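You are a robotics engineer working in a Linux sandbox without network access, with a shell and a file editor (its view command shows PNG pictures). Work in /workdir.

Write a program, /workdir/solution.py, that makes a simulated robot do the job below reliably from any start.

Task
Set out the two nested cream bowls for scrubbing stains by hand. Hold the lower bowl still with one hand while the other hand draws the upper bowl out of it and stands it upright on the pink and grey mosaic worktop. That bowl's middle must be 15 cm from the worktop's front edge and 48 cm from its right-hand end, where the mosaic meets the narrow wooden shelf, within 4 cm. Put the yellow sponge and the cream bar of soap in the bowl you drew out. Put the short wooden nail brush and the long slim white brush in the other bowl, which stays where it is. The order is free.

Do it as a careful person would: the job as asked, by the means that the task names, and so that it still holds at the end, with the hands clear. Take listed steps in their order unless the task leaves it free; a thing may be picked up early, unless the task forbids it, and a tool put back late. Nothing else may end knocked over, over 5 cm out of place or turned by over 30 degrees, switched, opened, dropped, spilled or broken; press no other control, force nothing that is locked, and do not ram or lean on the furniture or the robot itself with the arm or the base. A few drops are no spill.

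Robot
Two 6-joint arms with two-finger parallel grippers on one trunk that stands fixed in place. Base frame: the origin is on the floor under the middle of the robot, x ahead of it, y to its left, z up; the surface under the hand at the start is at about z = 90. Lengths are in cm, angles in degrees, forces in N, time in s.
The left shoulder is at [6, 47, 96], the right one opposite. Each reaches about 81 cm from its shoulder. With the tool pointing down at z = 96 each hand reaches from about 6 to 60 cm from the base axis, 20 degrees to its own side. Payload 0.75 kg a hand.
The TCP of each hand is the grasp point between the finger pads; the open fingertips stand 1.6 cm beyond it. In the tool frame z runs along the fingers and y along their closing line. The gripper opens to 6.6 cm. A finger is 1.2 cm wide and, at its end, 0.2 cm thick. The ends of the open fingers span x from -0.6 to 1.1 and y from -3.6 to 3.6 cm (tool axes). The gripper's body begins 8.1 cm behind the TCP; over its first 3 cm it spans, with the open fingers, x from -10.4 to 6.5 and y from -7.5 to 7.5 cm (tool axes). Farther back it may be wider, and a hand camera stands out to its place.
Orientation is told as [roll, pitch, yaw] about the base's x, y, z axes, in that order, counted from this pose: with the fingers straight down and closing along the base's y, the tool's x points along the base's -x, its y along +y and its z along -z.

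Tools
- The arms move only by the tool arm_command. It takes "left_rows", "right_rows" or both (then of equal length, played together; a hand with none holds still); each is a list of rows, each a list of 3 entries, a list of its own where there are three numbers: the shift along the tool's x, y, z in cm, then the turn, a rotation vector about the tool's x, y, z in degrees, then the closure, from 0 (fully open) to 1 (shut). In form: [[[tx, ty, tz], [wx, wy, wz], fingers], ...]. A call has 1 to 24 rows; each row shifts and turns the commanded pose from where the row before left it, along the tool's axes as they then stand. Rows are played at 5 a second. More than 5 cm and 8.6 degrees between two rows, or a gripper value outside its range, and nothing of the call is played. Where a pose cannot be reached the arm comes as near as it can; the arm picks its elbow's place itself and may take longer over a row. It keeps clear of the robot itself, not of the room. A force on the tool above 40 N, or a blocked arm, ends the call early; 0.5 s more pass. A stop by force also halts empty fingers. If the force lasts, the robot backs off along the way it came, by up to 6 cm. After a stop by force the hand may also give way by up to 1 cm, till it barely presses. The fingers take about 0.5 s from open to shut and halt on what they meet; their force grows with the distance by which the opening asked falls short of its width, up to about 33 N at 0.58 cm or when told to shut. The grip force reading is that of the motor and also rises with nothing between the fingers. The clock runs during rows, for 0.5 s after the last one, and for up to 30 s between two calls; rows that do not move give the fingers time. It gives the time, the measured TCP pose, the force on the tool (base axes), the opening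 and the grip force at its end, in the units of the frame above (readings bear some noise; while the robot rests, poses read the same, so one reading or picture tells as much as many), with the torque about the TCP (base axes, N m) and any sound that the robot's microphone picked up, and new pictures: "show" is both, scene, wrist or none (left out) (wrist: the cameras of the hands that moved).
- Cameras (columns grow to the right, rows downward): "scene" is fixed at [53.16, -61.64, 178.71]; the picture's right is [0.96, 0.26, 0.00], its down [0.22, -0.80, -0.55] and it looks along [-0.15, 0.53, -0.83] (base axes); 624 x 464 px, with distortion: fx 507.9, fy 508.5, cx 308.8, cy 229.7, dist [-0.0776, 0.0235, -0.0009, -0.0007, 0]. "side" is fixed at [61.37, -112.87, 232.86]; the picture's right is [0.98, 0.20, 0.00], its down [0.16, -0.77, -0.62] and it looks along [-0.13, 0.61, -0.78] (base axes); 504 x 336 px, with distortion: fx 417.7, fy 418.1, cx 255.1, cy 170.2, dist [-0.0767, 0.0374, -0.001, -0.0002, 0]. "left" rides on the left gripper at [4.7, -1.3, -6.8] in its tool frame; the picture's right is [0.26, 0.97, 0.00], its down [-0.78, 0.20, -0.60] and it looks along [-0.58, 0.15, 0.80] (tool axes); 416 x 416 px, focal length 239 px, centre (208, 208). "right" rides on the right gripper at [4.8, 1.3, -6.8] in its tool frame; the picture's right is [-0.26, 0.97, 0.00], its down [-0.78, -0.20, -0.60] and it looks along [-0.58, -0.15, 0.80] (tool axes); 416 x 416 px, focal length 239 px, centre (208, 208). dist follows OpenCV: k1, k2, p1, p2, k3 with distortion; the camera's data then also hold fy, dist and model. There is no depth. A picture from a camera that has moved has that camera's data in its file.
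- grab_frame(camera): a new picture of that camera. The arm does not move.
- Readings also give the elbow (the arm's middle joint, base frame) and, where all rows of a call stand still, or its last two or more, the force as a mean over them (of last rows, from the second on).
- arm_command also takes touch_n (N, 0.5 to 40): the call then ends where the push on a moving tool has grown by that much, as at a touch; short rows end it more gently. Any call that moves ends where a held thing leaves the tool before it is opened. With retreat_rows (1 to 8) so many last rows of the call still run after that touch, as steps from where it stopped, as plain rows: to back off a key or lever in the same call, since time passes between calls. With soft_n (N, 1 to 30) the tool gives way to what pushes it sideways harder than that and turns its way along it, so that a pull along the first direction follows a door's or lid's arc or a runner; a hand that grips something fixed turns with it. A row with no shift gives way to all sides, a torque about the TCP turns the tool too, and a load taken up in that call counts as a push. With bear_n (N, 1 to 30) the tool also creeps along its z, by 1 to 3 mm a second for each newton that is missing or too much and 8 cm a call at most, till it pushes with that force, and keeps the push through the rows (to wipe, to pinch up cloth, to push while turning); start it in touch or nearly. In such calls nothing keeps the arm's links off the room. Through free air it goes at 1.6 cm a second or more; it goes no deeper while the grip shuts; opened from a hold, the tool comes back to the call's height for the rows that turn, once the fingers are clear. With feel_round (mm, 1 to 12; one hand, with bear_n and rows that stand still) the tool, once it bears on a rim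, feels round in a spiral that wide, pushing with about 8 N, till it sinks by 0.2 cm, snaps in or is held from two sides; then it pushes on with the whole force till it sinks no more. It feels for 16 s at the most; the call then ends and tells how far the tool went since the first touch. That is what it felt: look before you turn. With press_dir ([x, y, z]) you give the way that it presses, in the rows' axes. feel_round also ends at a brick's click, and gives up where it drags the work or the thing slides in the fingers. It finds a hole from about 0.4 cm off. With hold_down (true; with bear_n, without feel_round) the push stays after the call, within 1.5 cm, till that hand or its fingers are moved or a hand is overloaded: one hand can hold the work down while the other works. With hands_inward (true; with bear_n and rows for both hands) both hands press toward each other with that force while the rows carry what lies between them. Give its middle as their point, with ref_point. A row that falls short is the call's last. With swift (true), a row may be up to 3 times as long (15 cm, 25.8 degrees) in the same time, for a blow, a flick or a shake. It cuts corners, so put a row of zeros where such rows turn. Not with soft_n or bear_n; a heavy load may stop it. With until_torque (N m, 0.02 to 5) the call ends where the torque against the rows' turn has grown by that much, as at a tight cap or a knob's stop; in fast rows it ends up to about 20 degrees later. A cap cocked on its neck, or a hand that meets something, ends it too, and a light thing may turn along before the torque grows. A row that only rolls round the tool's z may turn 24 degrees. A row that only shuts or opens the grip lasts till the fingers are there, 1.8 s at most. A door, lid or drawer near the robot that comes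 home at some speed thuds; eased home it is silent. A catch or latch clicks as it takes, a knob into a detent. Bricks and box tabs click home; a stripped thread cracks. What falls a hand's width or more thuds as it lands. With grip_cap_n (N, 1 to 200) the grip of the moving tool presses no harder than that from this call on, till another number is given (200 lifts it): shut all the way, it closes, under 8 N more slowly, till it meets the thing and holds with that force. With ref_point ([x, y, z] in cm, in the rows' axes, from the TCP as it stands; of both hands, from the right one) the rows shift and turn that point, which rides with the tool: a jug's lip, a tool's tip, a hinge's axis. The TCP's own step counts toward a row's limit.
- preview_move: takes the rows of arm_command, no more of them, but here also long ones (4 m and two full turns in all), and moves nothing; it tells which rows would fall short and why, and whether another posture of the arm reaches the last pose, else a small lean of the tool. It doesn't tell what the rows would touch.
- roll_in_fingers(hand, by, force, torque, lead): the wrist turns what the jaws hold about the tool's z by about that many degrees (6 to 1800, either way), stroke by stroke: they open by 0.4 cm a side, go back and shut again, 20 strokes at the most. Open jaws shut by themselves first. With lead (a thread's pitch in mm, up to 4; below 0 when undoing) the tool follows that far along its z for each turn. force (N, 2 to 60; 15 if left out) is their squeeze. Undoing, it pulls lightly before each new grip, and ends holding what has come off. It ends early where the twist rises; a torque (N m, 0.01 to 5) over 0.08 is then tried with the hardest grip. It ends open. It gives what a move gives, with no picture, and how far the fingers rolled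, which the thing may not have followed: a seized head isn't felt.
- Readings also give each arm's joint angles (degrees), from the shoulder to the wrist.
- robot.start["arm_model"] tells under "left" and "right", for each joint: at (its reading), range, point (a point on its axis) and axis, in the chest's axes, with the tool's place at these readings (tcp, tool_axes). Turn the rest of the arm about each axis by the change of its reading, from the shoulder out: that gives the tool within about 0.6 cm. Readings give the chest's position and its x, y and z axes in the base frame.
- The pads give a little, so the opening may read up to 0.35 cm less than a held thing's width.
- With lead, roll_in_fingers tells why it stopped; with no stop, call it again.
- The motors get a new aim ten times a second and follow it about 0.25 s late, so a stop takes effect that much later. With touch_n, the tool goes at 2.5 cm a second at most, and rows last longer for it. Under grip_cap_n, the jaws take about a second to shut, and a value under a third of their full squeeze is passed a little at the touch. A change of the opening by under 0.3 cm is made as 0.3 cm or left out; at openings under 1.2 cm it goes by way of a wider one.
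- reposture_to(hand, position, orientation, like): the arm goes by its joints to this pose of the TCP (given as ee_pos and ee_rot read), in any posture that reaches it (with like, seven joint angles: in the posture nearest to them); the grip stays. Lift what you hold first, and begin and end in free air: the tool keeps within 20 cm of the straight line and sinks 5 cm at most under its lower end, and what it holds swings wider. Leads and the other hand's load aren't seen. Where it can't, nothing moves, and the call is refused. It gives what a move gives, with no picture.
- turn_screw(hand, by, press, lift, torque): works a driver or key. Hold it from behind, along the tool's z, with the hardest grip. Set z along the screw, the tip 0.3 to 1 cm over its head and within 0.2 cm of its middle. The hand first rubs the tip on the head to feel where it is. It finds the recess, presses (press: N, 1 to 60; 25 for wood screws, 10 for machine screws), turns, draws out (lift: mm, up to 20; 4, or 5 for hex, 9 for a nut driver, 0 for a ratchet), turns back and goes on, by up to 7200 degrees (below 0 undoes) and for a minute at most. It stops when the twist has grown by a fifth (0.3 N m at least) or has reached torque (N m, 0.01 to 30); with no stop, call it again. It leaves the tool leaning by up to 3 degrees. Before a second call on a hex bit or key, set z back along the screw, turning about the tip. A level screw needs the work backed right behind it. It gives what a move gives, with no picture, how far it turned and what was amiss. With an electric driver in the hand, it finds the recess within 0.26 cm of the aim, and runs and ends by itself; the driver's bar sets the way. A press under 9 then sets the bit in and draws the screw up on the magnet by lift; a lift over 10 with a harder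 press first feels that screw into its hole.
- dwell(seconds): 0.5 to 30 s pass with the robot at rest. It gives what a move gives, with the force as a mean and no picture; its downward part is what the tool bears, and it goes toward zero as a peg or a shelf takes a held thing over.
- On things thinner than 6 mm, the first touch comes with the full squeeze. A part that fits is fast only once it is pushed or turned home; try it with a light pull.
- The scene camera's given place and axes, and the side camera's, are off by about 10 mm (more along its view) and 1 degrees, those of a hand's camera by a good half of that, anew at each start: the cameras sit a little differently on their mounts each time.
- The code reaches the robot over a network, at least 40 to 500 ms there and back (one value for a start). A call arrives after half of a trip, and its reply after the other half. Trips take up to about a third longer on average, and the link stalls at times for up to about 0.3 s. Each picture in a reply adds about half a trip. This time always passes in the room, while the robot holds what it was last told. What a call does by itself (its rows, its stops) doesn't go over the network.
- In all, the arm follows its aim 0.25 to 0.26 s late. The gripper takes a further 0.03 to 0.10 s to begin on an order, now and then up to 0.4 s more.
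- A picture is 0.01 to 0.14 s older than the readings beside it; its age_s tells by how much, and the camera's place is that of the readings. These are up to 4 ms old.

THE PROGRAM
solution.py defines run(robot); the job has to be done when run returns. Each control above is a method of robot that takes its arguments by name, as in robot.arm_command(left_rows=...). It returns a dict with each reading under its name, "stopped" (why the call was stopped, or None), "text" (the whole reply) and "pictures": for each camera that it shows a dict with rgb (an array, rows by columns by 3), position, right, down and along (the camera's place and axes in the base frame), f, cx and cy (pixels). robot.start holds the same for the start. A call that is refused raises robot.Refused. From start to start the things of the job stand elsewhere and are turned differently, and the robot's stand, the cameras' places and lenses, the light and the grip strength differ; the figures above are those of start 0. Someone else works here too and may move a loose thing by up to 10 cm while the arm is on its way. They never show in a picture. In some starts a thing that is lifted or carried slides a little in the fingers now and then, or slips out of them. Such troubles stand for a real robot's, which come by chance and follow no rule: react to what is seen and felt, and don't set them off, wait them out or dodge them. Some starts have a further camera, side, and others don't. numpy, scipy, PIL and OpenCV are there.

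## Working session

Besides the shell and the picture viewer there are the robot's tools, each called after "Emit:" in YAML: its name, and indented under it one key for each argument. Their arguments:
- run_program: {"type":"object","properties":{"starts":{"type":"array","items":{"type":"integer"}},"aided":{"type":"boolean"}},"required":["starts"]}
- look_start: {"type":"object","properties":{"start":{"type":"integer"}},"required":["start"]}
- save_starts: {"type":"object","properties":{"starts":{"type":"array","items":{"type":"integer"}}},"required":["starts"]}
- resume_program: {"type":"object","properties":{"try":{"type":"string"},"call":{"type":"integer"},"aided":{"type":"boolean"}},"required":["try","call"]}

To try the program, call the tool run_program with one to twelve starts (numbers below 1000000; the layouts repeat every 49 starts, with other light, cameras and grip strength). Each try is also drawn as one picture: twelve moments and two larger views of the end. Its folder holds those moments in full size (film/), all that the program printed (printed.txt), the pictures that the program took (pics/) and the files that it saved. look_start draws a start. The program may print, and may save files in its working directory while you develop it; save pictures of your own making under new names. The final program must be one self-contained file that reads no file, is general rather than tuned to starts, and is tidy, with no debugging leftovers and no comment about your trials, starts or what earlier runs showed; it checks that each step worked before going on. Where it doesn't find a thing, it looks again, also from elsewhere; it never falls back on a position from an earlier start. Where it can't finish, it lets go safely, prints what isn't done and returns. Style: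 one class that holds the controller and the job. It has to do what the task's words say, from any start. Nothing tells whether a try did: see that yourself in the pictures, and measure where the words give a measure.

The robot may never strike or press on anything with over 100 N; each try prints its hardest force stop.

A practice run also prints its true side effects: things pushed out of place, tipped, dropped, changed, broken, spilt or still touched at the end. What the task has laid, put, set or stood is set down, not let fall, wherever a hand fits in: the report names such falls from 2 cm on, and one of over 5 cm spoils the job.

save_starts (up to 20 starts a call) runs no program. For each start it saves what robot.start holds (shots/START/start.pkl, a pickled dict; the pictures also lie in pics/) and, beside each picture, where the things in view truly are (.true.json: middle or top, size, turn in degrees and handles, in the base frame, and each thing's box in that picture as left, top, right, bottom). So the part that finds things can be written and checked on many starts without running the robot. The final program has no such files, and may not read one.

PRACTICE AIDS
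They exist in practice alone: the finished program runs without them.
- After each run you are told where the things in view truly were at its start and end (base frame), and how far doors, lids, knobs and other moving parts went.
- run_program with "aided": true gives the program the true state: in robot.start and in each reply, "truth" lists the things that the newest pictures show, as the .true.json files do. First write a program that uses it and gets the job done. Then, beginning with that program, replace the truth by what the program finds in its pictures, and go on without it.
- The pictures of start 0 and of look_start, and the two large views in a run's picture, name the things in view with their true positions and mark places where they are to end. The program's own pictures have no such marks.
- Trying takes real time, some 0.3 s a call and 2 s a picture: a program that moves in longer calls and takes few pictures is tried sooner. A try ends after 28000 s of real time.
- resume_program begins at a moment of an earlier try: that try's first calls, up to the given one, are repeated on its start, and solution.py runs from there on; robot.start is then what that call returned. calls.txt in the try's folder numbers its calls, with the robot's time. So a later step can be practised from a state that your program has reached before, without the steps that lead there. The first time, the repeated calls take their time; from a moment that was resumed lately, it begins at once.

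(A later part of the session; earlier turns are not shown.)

```bash
cd /workdir && cat src/d_control.py
```

```text
# ---------------------------------------------------------------- the controller

HANDS = ('left', 'right')
DOWN = np.diag([-1.0, 1.0, -1.0])
FULL_WIDTH = 6.6
# How far friction makes the shoulder and the elbow trail their commands, in degrees, and how far the shoulder
# sags for each cm that the elbow stands out.
FRICTION, SAG = np.array([0.97, 0.2]), 0.05
# Directions in which a hand's camera sees past the fingers.
SIGHT_LINES = np.vstack([box_points(np.linspace(-0.75, 0.75, 6), [-0.75, -0.5, -0.25], [1]),
                         box_points([-0.75, 0, 0.75], [0], [1]), box_points([0], [0.25, 0.5, 0.75], [1])])

# Where the hands look from: the fingertips' place, the outward lean and the yaw from the arm's direction.
LOOKOUTS = {'left': [((8, 58, 21), 0, 0), ((7, 60, 19), -15, 30), ((18, 62, 18), 5, -60), ((12, 46, 21), 0, 40)],
            'right': [((5, 4, 20), 0, 0), ((2, 8, 19), -15, -15), ((18, 4, 18), 0, 50), ((10, 22, 21), 0, -50)]}
HOLD_TILT = 42
ATTEMPTS = 7
GOAL = np.array([15.0, 48.0, 0.0])
# Which hand brings each thing to which bowl, in this order.
ERRANDS = {'soap': ('left', 'upper bowl'), 'sponge': ('left', 'upper bowl'),
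           'nail brush': ('right', 'lower bowl'), 'white brush': ('right', 'lower bowl')}
# How each thing is taken: the heights of the grip's middle and of the fingertips, the openings to come down with,
# the places along the thing, the force, and the opening to let go with.
GRIPS = {'sponge': (1.6, 0.5, (6.6,), (0.6, -0.6, 1.8, -1.8, 3.0), 6, 6.6),
         'soap': (1.1, 0.35, (6.6, 5.8), (0, -1, 1), 12, 5.4),
         'nail brush': (2.4, 0.9, (6.6, 5.8, 4.8), (0, -1.2, 1.2), 10, 5.0),
         'white brush': (1.5, 0.3, (4.0, 3.0, 2.3), (-1.5, -2.7, 0, 1.5), 15, 2.0)}
# How each thing may lie in a bowl: its slopes, and its distances from the bowl's middle. The long brush has to
# lean on the rim, head down beside the short one.
LAYINGS = {'sponge': ((0, -12, 12), (0,)), 'soap': ((0, -12, 12), (0,)), 'nail brush': ((0, -12, 12), (-0.8, 0.8)),
           'white brush': ((17, 21), (-2.6, -2, -1.3, 0, 1.3, 2, 2.6))}

# pose and above are the hand's poses at the thing and at the safe height; grip is the hand's pose in the thing's frame.
Grasp = namedtuple('Grasp', 'cost pose opening grip above')
Release = namedtuple('Release', 'cost pose opening spot above')


class Trouble(Exception):
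    """A step has failed in a way that the job can't recover from."""


def attitude(lean, yaw):
    """Tool axes: pointing down and turned by yaw, then tilted so that the fingers point along the
    horizontal vector lean, by its length in degrees."""
    return turn(np.cross(lean, UP)) @ turn(UP * yaw) @ DOWN


def lean_and_yaw(axes, about):
    """The inverse of attitude, with the yaw within half a turn of about."""
    flat = axes[:, 2] * [1, 1, 0]
    lean = flat / max(np.linalg.norm(flat), 1e-9) * np.degrees(np.arctan2(np.linalg.norm(flat), -axes[2, 2]))
    upright = turn(np.cross(lean, UP)).T @ axes @ DOWN
    yaw = np.degrees(np.arctan2(upright[1, 0], upright[0, 0]))
    return lean, (yaw - about + 180) % 360 - 180 + about


class Job:
    """Poses are in the worktop's frame: from the mosaic's front right corner, x to the back, y to the left."""

    def __init__(self, robot):
        self.robot = robot
        self.reply = robot.start
        self.origin, self.axes = np.zeros(3), np.eye(3)
        self.aim, self.sent, self.lead = {}, {}, {}
        self.closure = dict.fromkeys(HANDS, 0.0)
        self.offset = {hand: np.zeros(3) for hand in HANDS}
        self.skew = {hand: np.zeros(3) for hand in HANDS}
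        self.mount, self.mount_fit = {}, dict.fromkeys(HANDS, -1.0)
        self.mount_views = {hand: [] for hand in HANDS}
        self.fixed = {}
        self.shoulder, self.links = {}, {}
        self.things, self.holder, self.nested = {}, {}, True
        self.insides, self.lost = {}, set()
        self.failures = []
        self.load, self.grip = dict.fromkeys(HANDS), dict.fromkeys(HANDS)

    # ------------------------------------------------------------ where the hands are

    def read(self, hand):
        """The fingertips' pose as the motors tell it."""
        axes = Rotation.from_euler('xyz', self.reply[hand + '_ee_rot'], degrees=True).as_matrix() @ DOWN
        place = np.array(self.reply[hand + '_ee_pos']) + axes @ TIP
        return (place - self.origin) @ self.axes, self.axes.T @ axes

    def width(self, hand):
        return self.reply[hand + '_gripper_width']

    def wrist(self, hand, place, axes):
        """From the shoulder to the wrist."""
        return place - axes @ (TIP + UP * self.links[hand][2]) - self.shoulder[hand]

    def skew_axes(self, hand, place, axes):
        """The directions in which the joints' play turns the hand: two level ones and the tool's own."""
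        out = unit(self.wrist(hand, place, axes) * [1, 1, 0])
        return np.column_stack([out, np.cross(UP, out), axes[:, 2]])

    def pose(self, hand):
        """The fingertips' pose, corrected by what the hand's camera last showed."""
        place, axes = self.read(hand)
        return place + self.offset[hand], turn(self.skew_axes(hand, place, axes) @ self.skew[hand]) @ axes

    def as_read(self, hand, place, axes):
        """The reading at which the hand truly has this pose."""
        return place - self.offset[hand], turn(-self.skew_axes(hand, place, axes) @ self.skew[hand]) @ axes

    def arm(self, hand, place, axes):
        """For a pose as read: from the shoulder to the elbow, from there to the wrist, and the joints' axis."""
        upper, fore, _ = self.links[hand]
        wrist = self.wrist(hand, place, axes)
        reach, side = np.linalg.norm(wrist), unit(np.cross(UP, wrist))
        rise = np.arccos(np.clip((upper ** 2 + reach ** 2 - fore ** 2) / (2 * upper * reach), -1, 1))
        elbow = upper * (np.cos(rise) * wrist + np.sin(rise) * np.cross(wrist, side)) / reach
        return elbow, wrist - elbow, side

    def strain(self, hand, place, axes):
        """How awkward a true pose is for the arm: 0 at ease, 1 near the limit of its reach or of its wrist."""
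        elbow, forearm, side = self.arm(hand, *self.as_read(hand, place, axes))
        spare = self.links[hand][:2].sum() - np.linalg.norm(elbow + forearm)
        hinge = np.cross(forearm, axes[:, 2])
        bend = np.degrees(np.arctan2(np.linalg.norm(hinge), forearm @ axes[:, 2])) * np.sign(hinge @ side)
        roll = np.degrees(np.arctan2(hinge @ axes[:, 0], hinge @ axes[:, 1]))
        return max(0, (5 - spare) / 4, (38 - bend) / 18, (bend - 105) / 16, (abs(roll) - 120) / 35)

    def facing(self, hand, place):
        """The direction from the hand's shoulder to a place, in degrees."""
        x, y, _ = place - self.shoulder[hand]
        return np.degrees(np.arctan2(y, x))

    # ------------------------------------------------------------ moving

    def take_aim(self, hand):
        """The robot has set its commanded pose to the measured one."""
        self.aim[hand] = self.sent[hand] = self.read(hand)
        self.lead[hand] = np.zeros(2)

    def row_to(self, hand, place, axes):
        """The row that moves the aim here. The shoulder and the elbow are led on against their friction."""
        wrist = self.wrist(hand, place, axes)
        place = place - unit(wrist) * max(0, np.linalg.norm(wrist) + 0.8 - self.links[hand][:2].sum())
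        arms = [self.arm(hand, *pose) for pose in (self.aim[hand], (place, axes))]
        slopes = np.array([[np.arcsin(-unit(link)[2]) for link in arm[:2]] for arm in arms])
        shoulder, forearm = np.degrees(slopes[1] - slopes[0])
        self.lead[hand] = np.clip(self.lead[hand] + 6 * np.array([shoulder, forearm - shoulder]), -FRICTION, FRICTION)
        self.aim[hand] = place, axes
        elbow, _, side = arms[1]
        sag = SAG * elbow @ np.cross(side, UP)
        for pivot, lead in ((elbow, self.lead[hand][1]), (0, self.lead[hand][0] - sag)):
            swing, pivot = turn(side * lead), self.shoulder[hand] + pivot
            place, axes = pivot + swing @ (place - pivot), swing @ axes
        last, last_axes = self.sent[hand]
        self.sent[hand] = place, axes
        shift = place - axes @ TIP - (last - last_axes @ TIP)
        return [(shift @ last_axes).tolist(), turn_vector(last_axes.T @ axes).tolist(), self.closure[hand]]

    def rows_to(self, hand, goal, goal_axes, step):
        start, axes = self.aim[hand]
        lean, yaw = lean_and_yaw(axes, self.facing(hand, start))
        goal_lean, goal_yaw = lean_and_yaw(goal_axes, self.facing(hand, goal))
        swing = np.hypot(np.linalg.norm(goal_lean - lean), goal_yaw - yaw)
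        count = int(max(np.linalg.norm(goal - start) / step, swing / min(6.0, 3 * step + 1))) + 1
        return [self.row_to(hand, start + share * (goal - start),
                            attitude(lean + share * (goal_lean - lean), yaw + share * (goal_yaw - yaw)))
                for share in np.arange(1, count + 1) / count]

    def play(self, hand, path, step=3.0, width=None, rest=0, **options):
        """Take the aim through poses as the motors tell them. False if the robot stopped early."""
        if width is not None:
            self.closure[hand] = float(np.clip(1 - width / FULL_WIDTH, 0, 1))
        rows = [row for pose in path for row in self.rows_to(hand, *pose, step)]
        rows += [[[0, 0, 0], [0, 0, 0], self.closure[hand]]] * rest
        for first in range(0, len(rows), 24):
            self.reply = self.robot.arm_command(**{hand + '_rows': rows[first:first + 24]}, **options)
            stopped = bool(self.reply['stopped']) or 'out of reach' in self.reply['text']
            if stopped:
                self.take_aim(hand)
                if not self.reply['stopped']:
                    self.row_to(hand, *self.aim[hand])
                break
        if self.grip[hand]:
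            self.things[self.load[hand]] = composed(self.pose(hand), inverse(self.grip[hand]))
        if stopped and f'({hand} hand): the held thing left' in self.reply['text']:
            self.load[hand] = self.grip[hand] = None
        return not stopped

    def move(self, hand, *poses, **options):
        """Go through these true poses."""
        return self.play(hand, [self.as_read(hand, *pose) for pose in poses], **options)

    def nudge(self, hand, place, axes, **options):
        """Go to a true pose nearby, allowing for the lag that the hand has now."""
        now, now_axes = self.pose(hand)
        aim, aim_axes = self.aim[hand]
        return self.play(hand, [(aim + place - now, axes @ now_axes.T @ aim_axes)], **options)

    def shift(self, hand, by, **options):
        place, axes = self.pose(hand)
        return self.nudge(hand, place + by, axes, **options)

    def lag(self, hand):
        return self.read(hand)[0] - self.aim[hand][0]

    def settle(self, hand, place, axes, tolerance=0.15, step=1.5):
        """Go to a true pose and work off the lag of the soft joints. False if something is in the way."""
        for attempt in range(9):
            if np.linalg.norm(place - self.pose(hand)[0]) < tolerance + 0.04 * max(0, attempt - 1):
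                return True
            if not self.nudge(hand, place, axes, step=step, rest=1) or np.linalg.norm(self.lag(hand)) > 1.9:
                return False
        return np.linalg.norm(place - self.pose(hand)[0]) < 0.6

    def set_fingers(self, hand, width, rest=2, **options):
        self.play(hand, [], width=width, rest=rest + 1, **options)

    def holding(self, hand):
        name = self.load[hand]
        return name is not None and self.width(hand) > (0.15 if name in BOWLS else 0.3 * SIZES[name][1])

    def let_go(self, hand, width):
        self.load[hand] = self.grip[hand] = None
        self.set_fingers(hand, width, rest=3)

    def lower(self, hand, end):
        """Go toward a true place in small steps, till what the hand holds comes to rest and the hand falls behind."""
        way, length, least = unit(end - self.pose(hand)[0]), 0.8, np.inf
        while self.holding(hand) and (end - self.pose(hand)[0]) @ way > 0.15:
            place, axes = self.aim[hand]
            if not self.play(hand, [(place + length * way, axes)]):
                return
            behind, length = -self.lag(hand) @ way, 0.4
            least = min(least, behind)
            if behind > least + 0.75:
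                self.play(hand, [(place, axes)])
                return

    def withdraw(self, hand, back=0.0):
        """Draw the fingers back along their length, and rise to the safe height."""
        place, axes = self.pose(hand)
        place = place - back * axes[:, 2]
        rise = self.safe_height() - placed(gripper_points(FULL_WIDTH), (place, axes))[:, 2].min()
        if back or rise > 0.8:
            self.move(hand, (place, axes), (place + max(rise, 0) * UP, axes), step=1.5)

    def park(self, hand, lookout=None):
        """Go to a lookout, or as near to it as is comfortable."""
        place, lean, yaw = lookout or LOOKOUTS[hand][0]
        facing = self.facing(hand, np.array(place))
        for back in range(0, 16):
            pose = place - back * heading(facing), attitude(heading(facing) * (lean + 2 * back), facing + yaw)
            if self.strain(hand, *pose) < 0.7:
                break
        self.withdraw(hand)
        self.move(hand, pose, width=FULL_WIDTH)

    # ------------------------------------------------------------ looking

    def given_view(self, picture):
        axes = np.column_stack([picture['right'], picture['down'], picture['along']])
        return make_view(picture, (np.array(picture['position']) - self.origin) @ self.axes, self.axes.T @ axes)

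    def picture(self, camera):
        return self.robot.grab_frame(camera=camera)['pictures'][camera]

    def learn_mount(self, hand, picture):
        """Find where the hand's camera truly sits, from the outline of the open fingers."""
        (place, axes), view = self.read(hand), self.given_view(picture)
        self.mount_views[hand].append({**view, 'p': (view['p'] - place) @ axes, 'R': axes.T @ view['R']})
        mount, fit = fit_mount(self.mount_views[hand][-3:], self.width(hand))
        if fit > self.mount_fit[hand]:
            self.mount[hand], self.mount_fit[hand] = mount, fit

    def look(self, hand, afresh=False):
        """A list with the view of the hand's camera at its true pose, which also corrects the hand's pose.
        The list is empty if the mosaic isn't recognised. afresh doesn't rely on the earlier corrections."""
        picture = self.picture(hand)
        if afresh and self.mount_fit[hand] < 0.97 and len(self.mount_views[hand]) < 8 and not self.closure[hand]:
            self.learn_mount(hand, picture)
        mount, (place, axes) = self.mount[hand], self.read(hand)
        guess, guess_axes = self.pose(hand)
        view = make_view(picture, guess + guess_axes @ mount['p'], guess_axes @ mount['R'])
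        view['hidden'] = finger_mask(mount, self.width(hand))
        view = register(view, view['hidden'] | silhouette(view, self.covers(), 3), 9 if afresh else 4.5)
        if view is None:
            return []
        true_axes = view['R'] @ mount['R'].T
        true_place = view['p'] - true_axes @ mount['p']
        if np.linalg.norm(true_place - guess) > np.interp(view['agreeing'], [30, 200], [1.2 + 2 * afresh, 4.5]):
            return []
        self.offset[hand] = true_place - place
        self.skew[hand] = np.linalg.solve(self.skew_axes(hand, place, axes), turn_vector(true_axes @ axes.T))
        return [add_colours(view)]

    def locate(self, hand):
        """Look from a new posture. If that fails, learn the hand's pose at places nearby with a freer view."""
        views = self.look(hand)
        if views:
            return views
        place, axes = self.pose(hand)
        raised = place + 4 * UP, axes
        others = [(raised[0] + 9 * heading(azimuth), axes) for azimuth in range(0, 360, 45)]
        others.sort(key=lambda pose: self.effort(hand, *pose) - 8 * self.outlook(hand, *pose))
        for pose in others[:3]:
            self.move(hand, raised, pose, step=2)
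            views = self.look(hand) or self.look(hand, afresh=True)
            if views:
                break
        self.move(hand, raised, (place, axes), step=2)
        return self.look(hand) or views

    def set_up(self):
        """Find the worktop in the fixed cameras' pictures and take its frame."""
        start = self.robot.start
        for name in ('scene', 'side'):
            if name not in start['pictures']:
                continue
            picture = start['pictures'][name]
            if not self.fixed:
                self.origin, self.axes = np.zeros(3), np.eye(3)
                self.origin, self.axes = find_worktop(self.given_view(picture), 90.0)
            given = self.given_view(picture)
            view = register(given, np.zeros(given['rgb'].shape[:2], bool), 3)
            if view is None or view['agreeing'] < 200:
                continue
            if not self.fixed:
                yaw = turn_vector(self.axes @ given['R'] @ view['R'].T)[2]
                self.axes = turn(UP * yaw * (abs(yaw) > 3))
                self.origin[:2] = (picture['position'] - self.axes @ view['p'])[:2]
            self.fixed[name] = view['p'], view['R']
        if not self.fixed:
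            raise Trouble('the mosaic worktop was not found')
        chest, chest_axes = np.array(start['chest position']), np.array(start['chest axes'])
        for hand in HANDS:
            model = start['arm_model'][hand]
            joints = np.array([model['point'][1], model['point'][3], model['point'][5], model['tcp']])
            self.shoulder[hand] = (chest + joints[0] @ chest_axes - self.origin) @ self.axes
            self.links[hand] = np.linalg.norm(np.diff(joints, axis=0), axis=1)
            self.take_aim(hand)
```

```bash
cd /workdir && cat src/d2_see.py src/e_plan.py
```

```text
    # ------------------------------------------------------------ keeping track of the things

    def fixed_views(self):
        views = [make_view(self.picture(name), *pose) for name, pose in self.fixed.items()]
        return [add_colours({**view, 'hidden': np.zeros(view['rgb'].shape[:2], bool)}) for view in views]

    def look_from(self, hand, lookout):
        self.park(hand, lookout)
        return self.look(hand, afresh=True)

    def sightings(self, views=()):
        """Ever more views of the worktop, as the free hands go from one lookout to the next."""
        views = list(views)
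        for lookouts in zip(*LOOKOUTS.values()):
            for hand, lookout in zip(HANDS, lookouts):
                if not self.load[hand]:
                    views += self.look_from(hand, lookout)
            yield views + self.fixed_views()

    def covers(self, *without):
        """The parts of all things but these and what lies in them."""
        return [part for name, pose in self.things.items() if not {name, self.holder.get(name)} & set(without)
                for part in parts_at(name, *pose)]

    def fit_stack(self, views, place, slid=(0, 0), play=0.02):
        """Update the nested bowls from their outline near this place. The upper one has slid aside by about slid."""
        def pose_of(numbers):
            return [(np.r_[numbers[:2] + share * numbers[2:], 0], np.eye(3)) for share in (0, 1)]

        numbers, share, _ = fit_outline(views, 'stack', pose_of, [*place[:2], *slid], [1, 1, play, play],
                                        self.covers(*BOWLS))
        if share > 0.4:
            (lower, axes), (upper, _) = pose_of(numbers)
            self.things.update({'lower bowl': (lower, axes), 'upper bowl': (upper + NEST * UP, axes)})
        return share > 0.4

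    def fit_thing(self, name, views, place, yaw, **options):
        """Update a thing on the worktop from its outline near this place and yaw. What lies in it goes with it."""
        place, yaw, share = fit_lying(views, name, place, yaw, self.covers(name), **options)
        if share < 0.4:
            return False
        was, was_axes = self.things.get(name, (place, np.eye(3)))
        if name not in LOPSIDED and heading(yaw) @ was_axes[:, 0] < 0:
            yaw += 180
        self.things[name] = place, turn(UP * yaw)
        self.holder.pop(name, None)
        for content in self.holder:
            if self.holder[content] == name:
                self.things[content] = self.things[content][0] + place - was, self.things[content][1]
        return True

    def recognise(self, name, views, near=None):
        """Update a thing that these views show on the worktop, or near a given place. False if they don't."""
        if name in BOWLS and self.nested:
            score, place, _ = search(views, 'stack', self.covers(*BOWLS), near)
            return score > 0.35 and self.fit_stack(views, place)
        score, place, yaw = search(views, name, self.covers(name), near)
        slides = np.arange(-4.5, 5, 1.5) if name == 'white brush' else (0,)
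        return score > (0.45 if name in self.holder else 0.3) and self.fit_thing(name, views, place, yaw, slides=slides)

    def recognise_bowls(self, views, disturbed):
        """Update the bowls. If the upper one has just been handled, they may be either nested or apart."""
        near = self.things['lower bowl'][0] if 'lower bowl' in self.things else None
        if disturbed:
            covers = self.covers(*BOWLS)
            _, place, _ = search(views, 'lower bowl', covers, near)
            self.nested = fit_lying(views, 'stack', place, 0, covers)[2] > fit_lying(views, 'lower bowl', place, 0, covers)[2]
            self.things.pop('upper bowl', None)
        return self.recognise('lower bowl', views, near) and (self.nested or self.recognise('upper bowl', views))

    def inside(self, bowl, views):
        """The colours across a bowl's opening in the fixed cameras' views; not a number where it is hidden."""
        points = np.vstack([circle(radius, RIM_HEIGHT, int(16 * radius)) for radius in np.arange(0.5, 6.3, 0.4)])
        colours = []
        for view in views[-len(self.fixed):]:
            pixels = project(view, points + self.things[bowl][0])
            colours.append([sample(np.where(view['colour'][..., 2] < -1.6, np.nan, view['colour'][..., k]), pixels)
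                            for k in range(3)])
        return np.array(colours)

    def has_arrived(self, name, views):
        """Whether a thing was last held over its bowl, and the bowl's inside no longer looks as it did before."""
        bowl = ERRANDS[name][1]
        change = abs(self.inside(bowl, views) - self.insides[bowl]) / [[0.12], [0.1], [0.22]]
        over = np.linalg.norm((self.things[name][0] - self.things[bowl][0])[:2]) < RIM_RADIUS
        return over and np.all(change < 1, axis=1).mean(axis=1).min() < 0.975

    def review(self, handled=None, views=()):
        """Find everything anew after a step. The thing that was handled may have arrived in its bowl."""
        missing = set(SIZES)
        for views in self.sightings(views):
            if not self.recognise_bowls(views, handled == 'upper bowl' and not self.holder):
                continue
            missing = {name for name in SIZES if name in missing and not self.recognise(name, views)} - set(self.holder)
            if handled in missing and self.has_arrived(handled, views):
                self.note_arrival(handled, ERRANDS[handled][1])
                missing.remove(handled)
            if not missing - self.lost:
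                break
        else:
            if not self.recognise_bowls(views, False):
                raise Trouble('the bowls were not found standing upright')
        self.insides = {bowl: self.inside(bowl, views) for bowl in BOWLS}
        self.lost = missing
        for name in missing:
            self.things.pop(name, None)

    def note_arrival(self, name, bowl):
        """The thing has come to rest in the bowl, about as the hand had it last. It may have tipped a little."""
        def unlike(spot):
            return np.linalg.norm(np.r_[(spot[0] - place)[:2], turn_vector(spot[1] @ axes.T) / 10])

        place, axes = self.things[name]
        place, axes = min((spot for _, spot in self.spots_in(bowl, name)), key=unlike)
        self.things[name], self.holder[name] = (place + 0.4 * UP, axes), bowl

    def watch_bowl(self, name, views, play=0.02):
        """Update a bowl from a hand's views, or else from the fixed cameras. False if it isn't where it was."""
        views = views or self.fixed_views()
        if not self.nested:
            return self.fit_thing(name, views, self.things[name][0], 0)
        lower, upper = (self.things[bowl][0] for bowl in BOWLS)
        return self.fit_stack(views, lower, (upper - lower)[:2], play)

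    def watch(self, name, views, either_way):
        """Update a loose thing from a hand's views, or else from the fixed cameras. False if it has moved."""
        was, was_axes = self.things[name]
        if not self.fit_thing(name, views or self.fixed_views(), was, turn_vector(was_axes)[2], either_way=either_way):
            return False
        place, axes = self.things[name]
        along, across, _ = (place - was) @ axes
        return np.hypot(along / 1.6, across / 1.2) < 1 and axes[:, 0] @ was_axes[:, 0] > np.cos(np.radians(10))

    def survey(self):
        """Learn where the hands truly are, and find all the things."""
        views = []
        for hand in HANDS:
            seen = []
            for lookout in LOOKOUTS[hand][1:]:
                if not seen or self.mount_fit[hand] < 0.85:
                    seen += self.look_from(hand, lookout)
            if not seen:
                raise Trouble(f"the {hand} hand's camera doesn't show the worktop")
            views += seen
        self.review(views=views)

    # ------------------------------------------------------------ planning

    def room(self, points, without=()):
        """The least distance of the points from the things."""
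        return min([distance(name, pose, points).min() for name, pose in self.things.items() if name not in without],
                   default=9.0)

    def safe_height(self):
        """At this height hands and loads pass over everything."""
        tops = [placed(SKINS[name], self.things[name])[:, 2].max() for name in self.holder]
        return max([RIM_HEIGHT + NEST * self.nested, *tops]) + 2

    def outlook(self, hand, place, axes):
        """The share of the hand camera's free view that the mosaic fills."""
        view = {'p': place + axes @ self.mount[hand]['p'], 'R': axes @ self.mount[hand]['R']}
        ground = on_plane(view, SIGHT_LINES)
        free = on_mosaic(ground)
        for name in BOWLS:
            middle = self.things[name][0] + 5 * UP
            free &= np.linalg.norm(on_plane(view, SIGHT_LINES, middle[2]) - middle, axis=1) > RIM_RADIUS
        return free.mean()

    def effort(self, hand, place, axes):
        """What a pose costs: for the strain on the arm, and for being like one that has failed."""
        strain = self.strain(hand, place, axes)
        alike = [np.exp(-np.sum((place - failed) ** 2) / 16 - 4 * np.sum((axes - failed_axes) ** 2))
                 for failed, failed_axes in self.failures]
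        return strain ** 2 + 20 * max(0, strain - 0.75) ** 2 + 2.5 * sum(alike)

    def crowding(self, pose, width, without):
        """What it costs that a gripper comes near things or the worktop."""
        points = placed(gripper_points(width), pose)
        room = min(self.room(points, without), points[:, 2].min() + 0.7)
        return 4 * max(0, 0.9 - room) ** 2 + 30 * max(0, 0.25 - room)

    def way_out(self, hand, pose, width, name, held_at):
        """The cheapest straight way between a hand's pose and the safe height, with or without the thing that
        lies at held_at: its cost and its upper end."""
        place, axes = pose
        load = placed(SKINS[name], held_at)
        rise = self.safe_height() - min(load[:, 2].min(), placed(gripper_points(width), pose)[:, 2].min())
        ways = []
        for share in (0, 0.5, 1):
            shift = rise * (UP + share * (axes[:, 2] / axes[2, 2] - UP))
            cost = self.effort(hand, place + shift, axes) / 2
            for part in (0.2, 0.45):
                cost += self.crowding((place + part * shift, axes), width, [name]) / 2
                cost += 4 * max(0, 0.4 - self.room(load + part * shift, [name]))
            ways.append((cost, (place + shift, axes)))
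        return min(ways, key=lambda way: way[0])

    def grasps(self, hand, name):
        """Good ways to take a thing by its long sides."""
        size, (height, tip_height, openings, offsets, *_) = SIZES[name], GRIPS[name]
        found = []
        for flip, along, across, offset in product((0, 180), range(-60, 61, 10), (0, -8, 8, -16, 16, -24, 24), offsets):
            middle = np.array([offset, np.interp(offset, *HANDLE.T[:2]) * (name == 'white brush'), height])
            lean = np.array([along, across, 0.0])
            axes = attitude(lean, flip)
            lowest = tip_height + 0.5 * abs(axes[2, 0]) + size[1] / 2 * abs(axes[2, 1])
            bite = (height - lowest) / -axes[2, 2]
            pose = composed(self.things[name], (middle + bite * axes[:, 2], axes))
            cost = (along / 60) ** 2 + (across / 16) ** 2 + ((offset - offsets[0]) / 3) ** 2 + self.effort(hand, *pose)
            if cost < 8:
                square = attitude(lean * [1, 0, 0], flip)
                found.append(Grasp(cost + 8 * max(0, 0.5 - self.outlook(hand, pose[0] + 4 * UP, pose[1])),
                                   pose, openings[0], (middle + bite * square[:, 2], square), None))
        for grasp in sorted(found, key=lambda grasp: grasp.cost)[:150]:
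            extra, opening = min((self.crowding(grasp.pose, opening, [name]) + (openings[0] - opening) / 3, opening)
                                 for opening in openings)
            if grasp.cost + extra < 10:
                way_cost, above = self.way_out(hand, grasp.pose, opening, name, self.things[name])
                yield grasp._replace(cost=grasp.cost + extra + way_cost, opening=opening, above=above)

    def resting_height(self, name, points):
        """How far a thing's points have to rise to rest on the others or on the worktop."""
        floor = np.max([top(other, pose, points) for other, pose in self.things.items() if other != name], 0)
        return (floor - points[..., 2]).max(-1)

    def spots_in(self, bowl, name):
        """Poses in which a thing rests in a bowl, each with a cost that grows with its height and with its
        distance from the middle."""
        pitches, sides = LAYINGS[name]
        spots = []
        for yaw, pitch, side in product(range(0, 360, 15), pitches, sides):
            axes = turn(UP * yaw) @ turn([0, pitch, 0])
            middle = axes[:, 2] * SIZES[name][2] / 2
            shifts = box_points(np.arange(-3, 3.1, 0.25), [side], [0]) @ turn(UP * yaw).T
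            places = shifts + (self.things[bowl][0] - middle) * [1, 1, 0]
            heights = self.resting_height(name, places[:, None] + SKINS[name] @ axes.T)
            costs = heights + middle[2] + 0.2 * np.linalg.norm(shifts, axis=1)
            spots.append((costs.min(), (places[costs.argmin()] + UP * heights[costs.argmin()], axes)))
        least = min(cost for cost, _ in spots)
        weight = 4 if name == 'white brush' else 1
        return [(weight * ((cost - least) ** 2 + cost - least), pose) for cost, pose in spots if cost < least + 1.6]

    def spots_aside(self, name):
        """Free places on the worktop near where a thing was."""
        start, axes = self.things[name]
        spots = []
        for shift, yaw in product(box_points(*[np.arange(-15, 16, 3.0)] * 2, [0]), (0, -40, 40)):
            pose = start * [1, 1, 0] + shift, turn(UP * yaw) @ axes
            points = placed(SKINS[name], pose)
            if (on_mosaic(points, -1).all() and self.room(points, [name]) > 2
                    and np.linalg.norm(points[:, :2] - GOAL[:2], axis=1).min() > RIM_RADIUS + 3):
                spots.append((np.linalg.norm(shift) / 10, pose))
        return spots

    def release(self, hand, name, grip, spots):
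        """The best of the spots for a thing in which the hand has the pose grip."""
        width = GRIPS[name][5]
        found = []
        for cost, spot in spots:
            pose = composed(spot, grip)
            found.append(Release(cost + self.effort(hand, *pose), pose, width, spot, None))
        found = sorted(found, key=lambda option: option.cost)[:40]
        found = sorted((option._replace(cost=option.cost + self.crowding(option.pose, width, [name])
                                        + 4 * max(0, 0.4 - self.outlook(hand, option.pose[0] + 8 * UP, option.pose[1])))
                        for option in found), key=lambda option: option.cost)[:6]
        ways = [self.way_out(hand, option.pose, width, name, option.spot) for option in found]
        return min((option._replace(cost=option.cost + cost, above=above) for option, (cost, above) in zip(found, ways)),
                   key=lambda option: option.cost)

    def choose_grasp(self, hand, name, spots):
        """The grasp with which a thing is best taken and laid on one of the spots."""
        grasps, tried = [], set()
        for grasp in sorted(self.grasps(hand, name), key=lambda grasp: grasp.cost):
            key = tuple(np.r_[grasp.grip[0][0], grasp.grip[1].ravel()].round(1))
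            if key not in tried and len(tried) < 16:
                tried.add(key)
                grasps.append(grasp._replace(cost=grasp.cost + self.release(hand, name, grasp.grip, spots).cost))
        return min(grasps, key=lambda grasp: grasp.cost, default=None)
```

```bash
cd /workdir && cat src/f_draw.py src/x_dev.py src/x_after.py src/x_drop.py; cat arr3.py
```

```text
    # ------------------------------------------------------------ the bowls

    def rim_grasps(self, goal):
        """Ways for the left hand to take the upper bowl by its wall and stand it at the goal."""
        bowl = self.things['upper bowl'][0]
        facing = self.facing('left', bowl)
        for side, tilt, sweep, flip in product(range(-60, 61, 10), (14, 18, 22), range(-36, 37, 12), (-90, 90)):
            out = heading(facing + 180 + side)
            axes = attitude(-out * tilt, facing + 180 + side + flip) @ turn([0, sweep, 0])
            tip = 7.2 * out + 5.9 * UP + axes[:, 2] * (0.95 - 0.5 * abs(axes[2, 0])) / -axes[2, 2]
            cost = (sweep / 25) ** 2 + ((tilt - 14) / 6) ** 2 + self.effort('left', bowl + tip, axes)
            if cost < 8:
                cost += self.effort('left', bowl + tip + 6 * UP, axes) + self.effort('left', goal + tip + 9 * UP, axes)
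                cost += 8 * max(0, 0.45 - self.outlook('left', bowl + tip, axes))
                cost += self.crowding((bowl + tip, axes), 2.6, BOWLS if self.nested else ['upper bowl'])
                yield Grasp(cost, (bowl + tip, axes), 2.6, (tip, axes), (bowl + tip - 5 * axes[:, 2], axes))

    def holds(self):
        """Ways for the right hand to hold the lower bowl's rim: their cost, the outward direction and the tool's axes."""
        bowl = self.things['lower bowl'][0]
        for azimuth, flip in product(range(-170, -49, 10), (-90, 90)):
            out = heading(azimuth)
            axes = attitude(-out * HOLD_TILT, azimuth + flip)
            place = bowl + RIM_RADIUS * out + RIM_HEIGHT * UP
            cost = self.effort('right', place, axes) + self.effort('right', place - 5 * axes[:, 2], axes)
            yield cost + 8 * max(0, 0.45 - self.outlook('right', place, axes)), out, axes

    def choose_draw(self, goal):
        """The left hand's grasp and the right hand's hold, as far apart as is comfortable."""
        options = []
        for grasp in sorted(self.rim_grasps(goal), key=lambda grasp: grasp.cost)[:25]:
            left = cKDTree(placed(gripper_points(grasp.opening), grasp.pose))
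            for cost, out, axes in sorted(self.holds(), key=lambda hold: hold[0])[:8]:
                place = self.things['lower bowl'][0] + RIM_RADIUS * out + RIM_HEIGHT * UP
                gap = left.query(placed(gripper_points(2.0), (place, axes))[::3])[0].min()
                cost += grasp.cost + 2 * (1 + out @ unit(grasp.grip[0] * [1, 1, 0])) + max(0, 7 - gap) ** 2 / 2
                options.append((cost, grasp, out, axes))
        if not options:
            raise Trouble('the bowls are out of reach')
        return min(options, key=lambda option: option[0])[1:]

    def at_rim(self, hold, radius, height):
        """The right hand's pose with its inner fingertip this far from the lower bowl's middle, at this height."""
        out, axes = hold
        across = axes[:, 1] * np.sign(axes[:, 1] @ out)
        return self.things['lower bowl'][0] + radius * out + height * UP + across * self.width('right') / 2, axes

    def inner_tip(self, hold):
        """The radius and the height of the right hand's inner fingertip."""
        place, axes = self.pose('right')
        tip = place - self.at_rim((hold[0], axes), 0, 0)[0]
        return tip @ hold[0], tip[2]

    def on_rim(self, hold):
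        return 6.62 < self.inner_tip(hold)[1] < 7.05

    def press_on_rim(self, hold):
        """Rest the right hand's inner fingertip on the lower bowl's rim, which is felt by its height."""
        radius = 7.28
        for _ in range(5):
            if self.inner_tip(hold)[1] < 7.1:
                self.shift('right', 0.7 * UP, rest=1)
            self.settle('right', *self.at_rim(hold, radius, 7.3), 0.07)
            for height in (7.0, 6.8, 6.6, 6.5):
                self.nudge('right', *self.at_rim(hold, radius, height), rest=1)
                if height < 6.7 and self.inner_tip(hold)[1] > height + 0.17:
                    break
            reached, height = self.inner_tip(hold)
            if self.on_rim(hold) and reached < radius + 0.17:
                return True
            if not self.on_rim(hold):
                radius = reached + (0.17 if height > RIM_HEIGHT else -0.22)
        return self.on_rim(hold)

    def hold_lower_bowl(self, hold):
        """Slide the upper bowl aside in its play, which uncovers the lower bowl's rim, and press on that."""
        self.load['right'] = 'lower bowl'
        self.set_fingers('right', 1.4)
        self.move('right', self.at_rim(hold, 11, 13))
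        views = self.locate('right')
        if not (views and self.watch_bowl('lower bowl', views) and self.settle('right', *self.at_rim(hold, 8.7, 8.2), 0.3)
                and self.watch_bowl('lower bowl', self.look('right'))):
            return False
        self.settle('right', *self.at_rim(hold, 7.7, 7.55))
        self.settle('right', *self.at_rim(hold, 6.7, 7.5), 0.1, step=0.4)
        self.things['upper bowl'] = self.things['lower bowl'][0] + NEST * UP - 0.4 * hold[0], np.eye(3)
        self.settle('right', *self.at_rim(hold, 7.35, 7.45))
        return self.watch_bowl('lower bowl', self.look('right'), 0.1) and self.press_on_rim(hold)

    def grip_upper_bowl(self, grasp):
        """Take the upper bowl's wall deep between the left hand's fingers."""
        def back(by):
            tip, axes = grasp.grip
            return self.things['upper bowl'][0] + tip - by * axes[:, 2], axes

        self.move('left', back(7), width=grasp.opening)
        lower = self.things['lower bowl']
        views = self.locate('left')
        if not (views and self.settle('left', *back(3.2), 0.3)
                and self.watch_bowl('upper bowl', self.look('left') or views)):
            return False
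        if self.load['right']:
            self.things['lower bowl'] = lower
        if not (self.settle('left', *back(1.0), 0.2) and self.settle('left', *back(0), 0.1)):
            return False
        self.set_fingers('left', 0, rest=4, grip_cap_n=200)
        return 0.15 < self.width('left') < 0.7

    def tip_upper_bowl(self, hold, angle, rise):
        """Tilt the upper bowl about the far side of the lower one's rim, so that the near side lifts off it."""
        pivot = self.things['lower bowl'][0] - 7.3 * hold[0] + RIM_HEIGHT * UP
        (place, axes), swing = self.pose('left'), turn(np.cross(hold[0], UP) * angle)
        self.nudge('left', pivot + swing @ (place - pivot) + rise * UP, swing @ axes, step=0.4, rest=1)

    def pinch_lower_bowl(self, hold, pressed_at):
        """Ease the upper bowl up till the right hand's inner finger fits in, and take the lower rim between the
        fingers. If that fails, the upper bowl is let down again."""
        if not self.on_rim(hold):
            if not (self.watch_bowl('lower bowl', self.look('right'), 0.1) and self.press_on_rim(hold)):
                return False
            pressed_at = self.inner_tip(hold)[0]
        start = self.pose('left')
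        self.tip_upper_bowl(hold, 12, 1.3)
        # Where the bowl has given way, the finger on its rim has gone along.
        place, axes = self.things['lower bowl']
        self.things['lower bowl'] = place + min(self.inner_tip(hold)[0] - pressed_at, 0) * hold[0], axes
        for depth in (6.5, 6.2):
            if self.width('left') < 0.15:
                return False
            self.settle('right', *self.at_rim(hold, self.inner_tip(hold)[0], 7.3), 0.2)
            self.settle('right', *self.at_rim(hold, depth, 7.25), 0.2)
            self.settle('right', *self.at_rim(hold, depth, 6.55), 0.17)
            if self.inner_tip(hold)[1] < 6.72:
                self.set_fingers('right', 0, rest=4, grip_cap_n=6)
                if 0.3 < self.width('right') < 1.2:
                    return True
                self.set_fingers('right', 1.4)
                break
        self.withdraw('right', 3)
        self.move('left', start, step=0.4)
        return False

    def choose_goal(self):
        """The place for the upper bowl: near the goal, with room for the fingers at the things around it."""
        others = [placed(SKINS[name], pose) for name, pose in self.things.items()
                  if 'upper bowl' not in (name, self.holder.get(name))]
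        places = GOAL + box_points(*[np.arange(-12, 12.1, 0.4)] * 2, [0])
        places = places[on_mosaic(places, -5)]
        room = cKDTree(np.vstack(others)[:, :2]).query(places[:, :2])[0] - RIM_RADIUS
        off = np.linalg.norm(places - GOAL, axis=1)
        cost = off ** 2 / 4 + 3 * np.maximum(off - 1.8, 0) + np.maximum(5.5 - room, 0) ** 2 / 2 + 1000 * (room < 0.2)
        return places[cost.argmin()]

    def carry_bowl(self, grasp):
        """Lift the upper bowl clear and stand it at the goal. The hand tilts against the bowl's droop."""
        tip, axes = grasp.grip
        against = np.cross(UP, unit(tip * [1, 1, 0]))

        def over(place, height, droop=5.0):
            return place * [1, 1, 0] + tip + height * UP, turn(against * droop) @ axes

        start = self.things['upper bowl'][0]
        height = RIM_HEIGHT + 2.2 if self.nested else 4.5
        self.load['left'], self.grip['left'] = 'upper bowl', over(np.zeros(3), 0)
        if not (self.move('left', over(start, height), step=0.4) and self.holding('left')):
            self.lower('left', start + tip)
            return
        self.nested = False
        views = self.fixed_views()
        for name in ('sponge', 'soap'):
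            if name in self.things and name not in self.holder:
                self.recognise(name, views, self.things[name][0])
        goal = self.choose_goal()
        self.move('left', over(goal, height), over(goal, 4), step=1.5)
        if self.holding('left'):
            self.look('left')
            if self.settle('left', *over(goal, 1.5), 0.3, step=0.8):
                self.settle('left', *over(goal, 0, 2.5), 0.15, step=0.4)

    def move_upper_bowl(self):
        """One attempt to bring the upper bowl to the goal, with the lower one held while they are nested."""
        goal = self.choose_goal()
        if self.nested:
            grasp, *hold = self.choose_draw(goal)
            held, pressed_at = self.hold_lower_bowl(hold), self.inner_tip(hold)[0]
            taken = held and self.grip_upper_bowl(grasp)
            held = held and (not taken or self.pinch_lower_bowl(hold, pressed_at))
        else:
            grasp = min(self.rim_grasps(goal), key=lambda option: option.cost)
            held, taken = True, self.grip_upper_bowl(grasp)
        if held and taken:
            self.carry_bowl(grasp)
        else:
            self.failures.append(grasp.pose if held else self.at_rim(hold, RIM_RADIUS, RIM_HEIGHT))
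        for hand, width in (('left', grasp.opening), ('right', 1.6)):
            if self.width(hand) < FULL_WIDTH - 1:
                self.let_go(hand, width)
                self.withdraw(hand, 4)
        self.review('upper bowl')


import pickle
np.set_printoptions(precision=2,suppress=True,linewidth=220)
class Tap:
    """Development only: records every reply."""
    def __init__(s,robot): s.r=robot; s.start=robot.start; s.Refused=robot.Refused; s.log=[('start',{},robot.start)]
    def __getattr__(s,n):
        def f(**k):
            r=getattr(s.r,n)(**k); s.log.append((n,k,r)); return r
        return f
TN={'sponge':('sponge',90),'soap':('soap bar',90),'nail brush':('nail brush',0),'white brush':('stain brush',90)}
def truth(j):
    T=getattr(j,'T',{}); j.T=T
    for _,_,r in j.robot.log[getattr(j,'Tn',0):]:
        L=r.get('truth',[])
        for t in L:
            if t['name']=='mosaic worktop' and 'o' not in T: T['o']=np.array([t['top'][0]-26,t['top'][1]-34,90])
        B=[t for t in L if t['name']=='cereal bowl']
        for t in B: T['lower bowl' if (t['centre']-T['o'])[2]<3.9 and (t['centre']-T['o'])[1]<41 else 'upper bowl']=(t['centre']-T['o'],0,t['tilt'])
        for n,(tn,dy) in TN.items():
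            for t in L:
                if t['name']==tn: T[n]=(t['centre']-T['o'],t.get('yaw',0)+dy,t.get('tilt',0))
    j.Tn=len(j.robot.log); return T
def mid(j,n):
    p,A=j.things[n]; return p+A@[.8,0,1.4] if n=='sponge' else p+A[:,2]*(3.4 if n in BOWLS else SIZES[n][2]/2)
def cmp(j,n):
    T=truth(j)
    if n not in T or n not in j.things: return '%s %s'%(n,j.things[n][0] if n in j.things else None)
    c,y,t=T[n]; A=j.things[n][1]; per=360 if n=='white brush' else 180
    if n in BOWLS: return '%s true %s t%d err %s lean %s'%(n[:5],c,t,mid(j,n)-c,np.degrees(A[:2,2]).round(1))
    return '%s true %s t%d err %s %.0f'%(n,c,t,(mid(j,n)-c)@turn(UP*y),(np.degrees(np.arctan2(A[1,0],A[0,0]))-y+per/2)%per-per/2)
OUT=[]
def say(j,*a): OUT.append(' '.join(map(str,(len(j.robot.log)-1,'%.0fs'%j.reply['clock'],*a))))
def hand(j,h): return '%s %s lag %s w %.2f'%(h[0],j.pose(h)[0],j.lag(h),j.width(h))
def trace(j,name):
    old=getattr(j,name)
    def f(*a,**k):
        r=old(*a,**k); names=[x for x in a if isinstance(x,str)]
        hs=[x for x in names if x in HANDS] or (HANDS if name.endswith(('_bowl','_rim')) else [])
        ns=[x for x in names if x in SHAPES]
        if name=='let_go': ns=[]
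        if name.endswith('_bowl') and not ns or name=='find_bowls': ns=BOWLS
        if name=='review': ns=list(j.things); hs=[]
        say(j,name,*names,r if isinstance(r,(bool,np.bool_)) else '',*[hand(j,h) for h in hs],*['\n      '+cmp(j,n) for n in ns]); return r
    setattr(j,name,f)
_fl=fit_lying
def fit_lying(views,kind,*a,**k):
    r=_fl(views,kind,*a,**k)
    OUT.append('      f %s n%d %.2f'%(kind[:5],len(views),r[2]))
    return r
_se=search
def search(views,kind,*a,**k):
    r=_se(views,kind,*a,**k); OUT.append('      s %s %.2f'%(kind[:5],r[0])); return r
def run(robot):
    j=Job(Tap(robot))
    for n in 'hold_lower_bowl grip_upper_bowl tip_upper_bowl pinch_lower_bowl carry_bowl review let_go watch watch_bowl take lay has_arrived shut_on'.split(): trace(j,n)
    lk=j.look
    def look(h,afresh=False):
        r=lk(h,afresh)
        if not r: say(j,'look',h,False)
        return r
    j.look=look
    try: go(j)
    except Exception:
        import traceback; OUT.append(''.join(l for l in traceback.format_exc().splitlines(True) if not l.startswith('    ') and ', in f' not in l)); print(OUT[-1][-150:])
    finally:
        S=['STOP %d %s %s'%(i,r.get('stopped'),[l[-70:] for l in r['text'].split('\n') if 'out of reach' in l]) for i,(n,k,r) in enumerate(j.robot.log) if r.get('stopped') or 'out of reach' in r.get('text','')]
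        OUT.extend(S[:4]+['%d stops'%len(S)])
        pickle.dump(j.robot.log,open('log.pkl','wb')); open('dev.txt','w').write('\n'.join(OUT)+'\n')
def go(j): j.run()
def go(j):
    lay=j.lay
    def lay2(hand,name,spots,bowl):
        r=lay(hand,name,spots,bowl); v=j.look(hand)
        if v: AFTER.append((name,bowl,{q:(v[0][q].astype(np.float16) if q=='colour' else v[0][q].astype(np.uint8) if q=='rgb' else v[0][q]) for q in v[0] if q!='log'},dict(j.things),dict(j.holder),dict(truth(j))))
        return r
    j.lay=lay2
    j.run(); pickle.dump(AFTER,open('after.pkl','wb'))
AFTER=[]
def go(j):
    """Development only: lets each loose thing fall once from the lift, and stands the bowl against the soap at first."""
    rng=np.random.default_rng(int(abs(j.robot.start['pictures']['scene']['position'][0])*100))
    take=j.take; dropped=set()
    def take2(hand,name,grasp):
        ok=take(hand,name,grasp)
        if ok and name not in dropped and name!='soap':
            dropped.add(name); p,A=j.pose(hand)
            j.move(hand,(p-UP*rng.uniform(0,2),turn(heading(rng.uniform(0,360))*20)@A),step=1.5)
            j.let_go(hand,6.6); j.robot.dwell(seconds=1); say(j,'DROPPED',name); return False
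        return ok
    j.take=take2
    cg=j.choose_goal; st={'first':True}
    def choose_goal():
        if st['first'] and not j.nested and j.load['left'] is None: st['first']=False
        if not st['first']: return cg()
        if 'g' not in st:
            p,A=j.things['soap']; side=A[:,1]*np.sign(-A[1,1]); 
            if abs(side[1])<.5: st['first']=False; return cg()
            g=p+side*(RIM_RADIUS+2.3-.7); st['g']=g; GOAL[:]=g+side*0.8; say(j,'GOAL',GOAL)
        return st['g']
    j.choose_goal=choose_goal
    j.run()
from offl import *
import glob
np.set_printoptions(precision=2)
SIGNS={'soap':(0,0,1),'sponge':(1,0,0),'nail brush':(0,2,0),'white brush':(-2,0,0)}
def contrast(view,name,pose,bowl):
    signal=view['colour']@np.float32(SIGNS[name]); opening=silhouette(view,[circle(RIM_RADIUS-.6,RIM_HEIGHT)+bowl])
    best=0,None
    for shift in box_points(*[np.arange(-1.5,1.6,.5)]*2,[0]):
        parts=parts_at(name,pose[0]+shift,pose[1]); own=silhouette(view,parts); band=silhouette(view,parts,8)&~own&opening; own&=opening
        if min(own.sum(),band.sum())>150:
            c=np.median(signal[own])-np.median(signal[band])
            if c>best[0]: best=c,shift
    return best[0]
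D={}
for d in sorted(glob.glob('runs/024*')):
    A=pickle.load(open(d+'/after.pkl','rb'))
    for name,bowl,v,things,holder,T in A: v['colour']=v['colour'].astype(np.float32)
    for name,bowl,v,things,holder,T in A:
        p=things[name]; rel=p[0]-things[bowl][0]
        row=[contrast(v,name,p,things[bowl][0])]
        for n2,b2,v2,th2,*_ in A:
            if n2!=name: row.append(contrast(v2,name,(th2[b2][0]+rel,p[1]),th2[b2][0]))
        D.setdefault(name,[]).append(row)
for n in D: print(n,[x for x in ERRANDS if x!=n]); print(np.array(D[n]).T)
```

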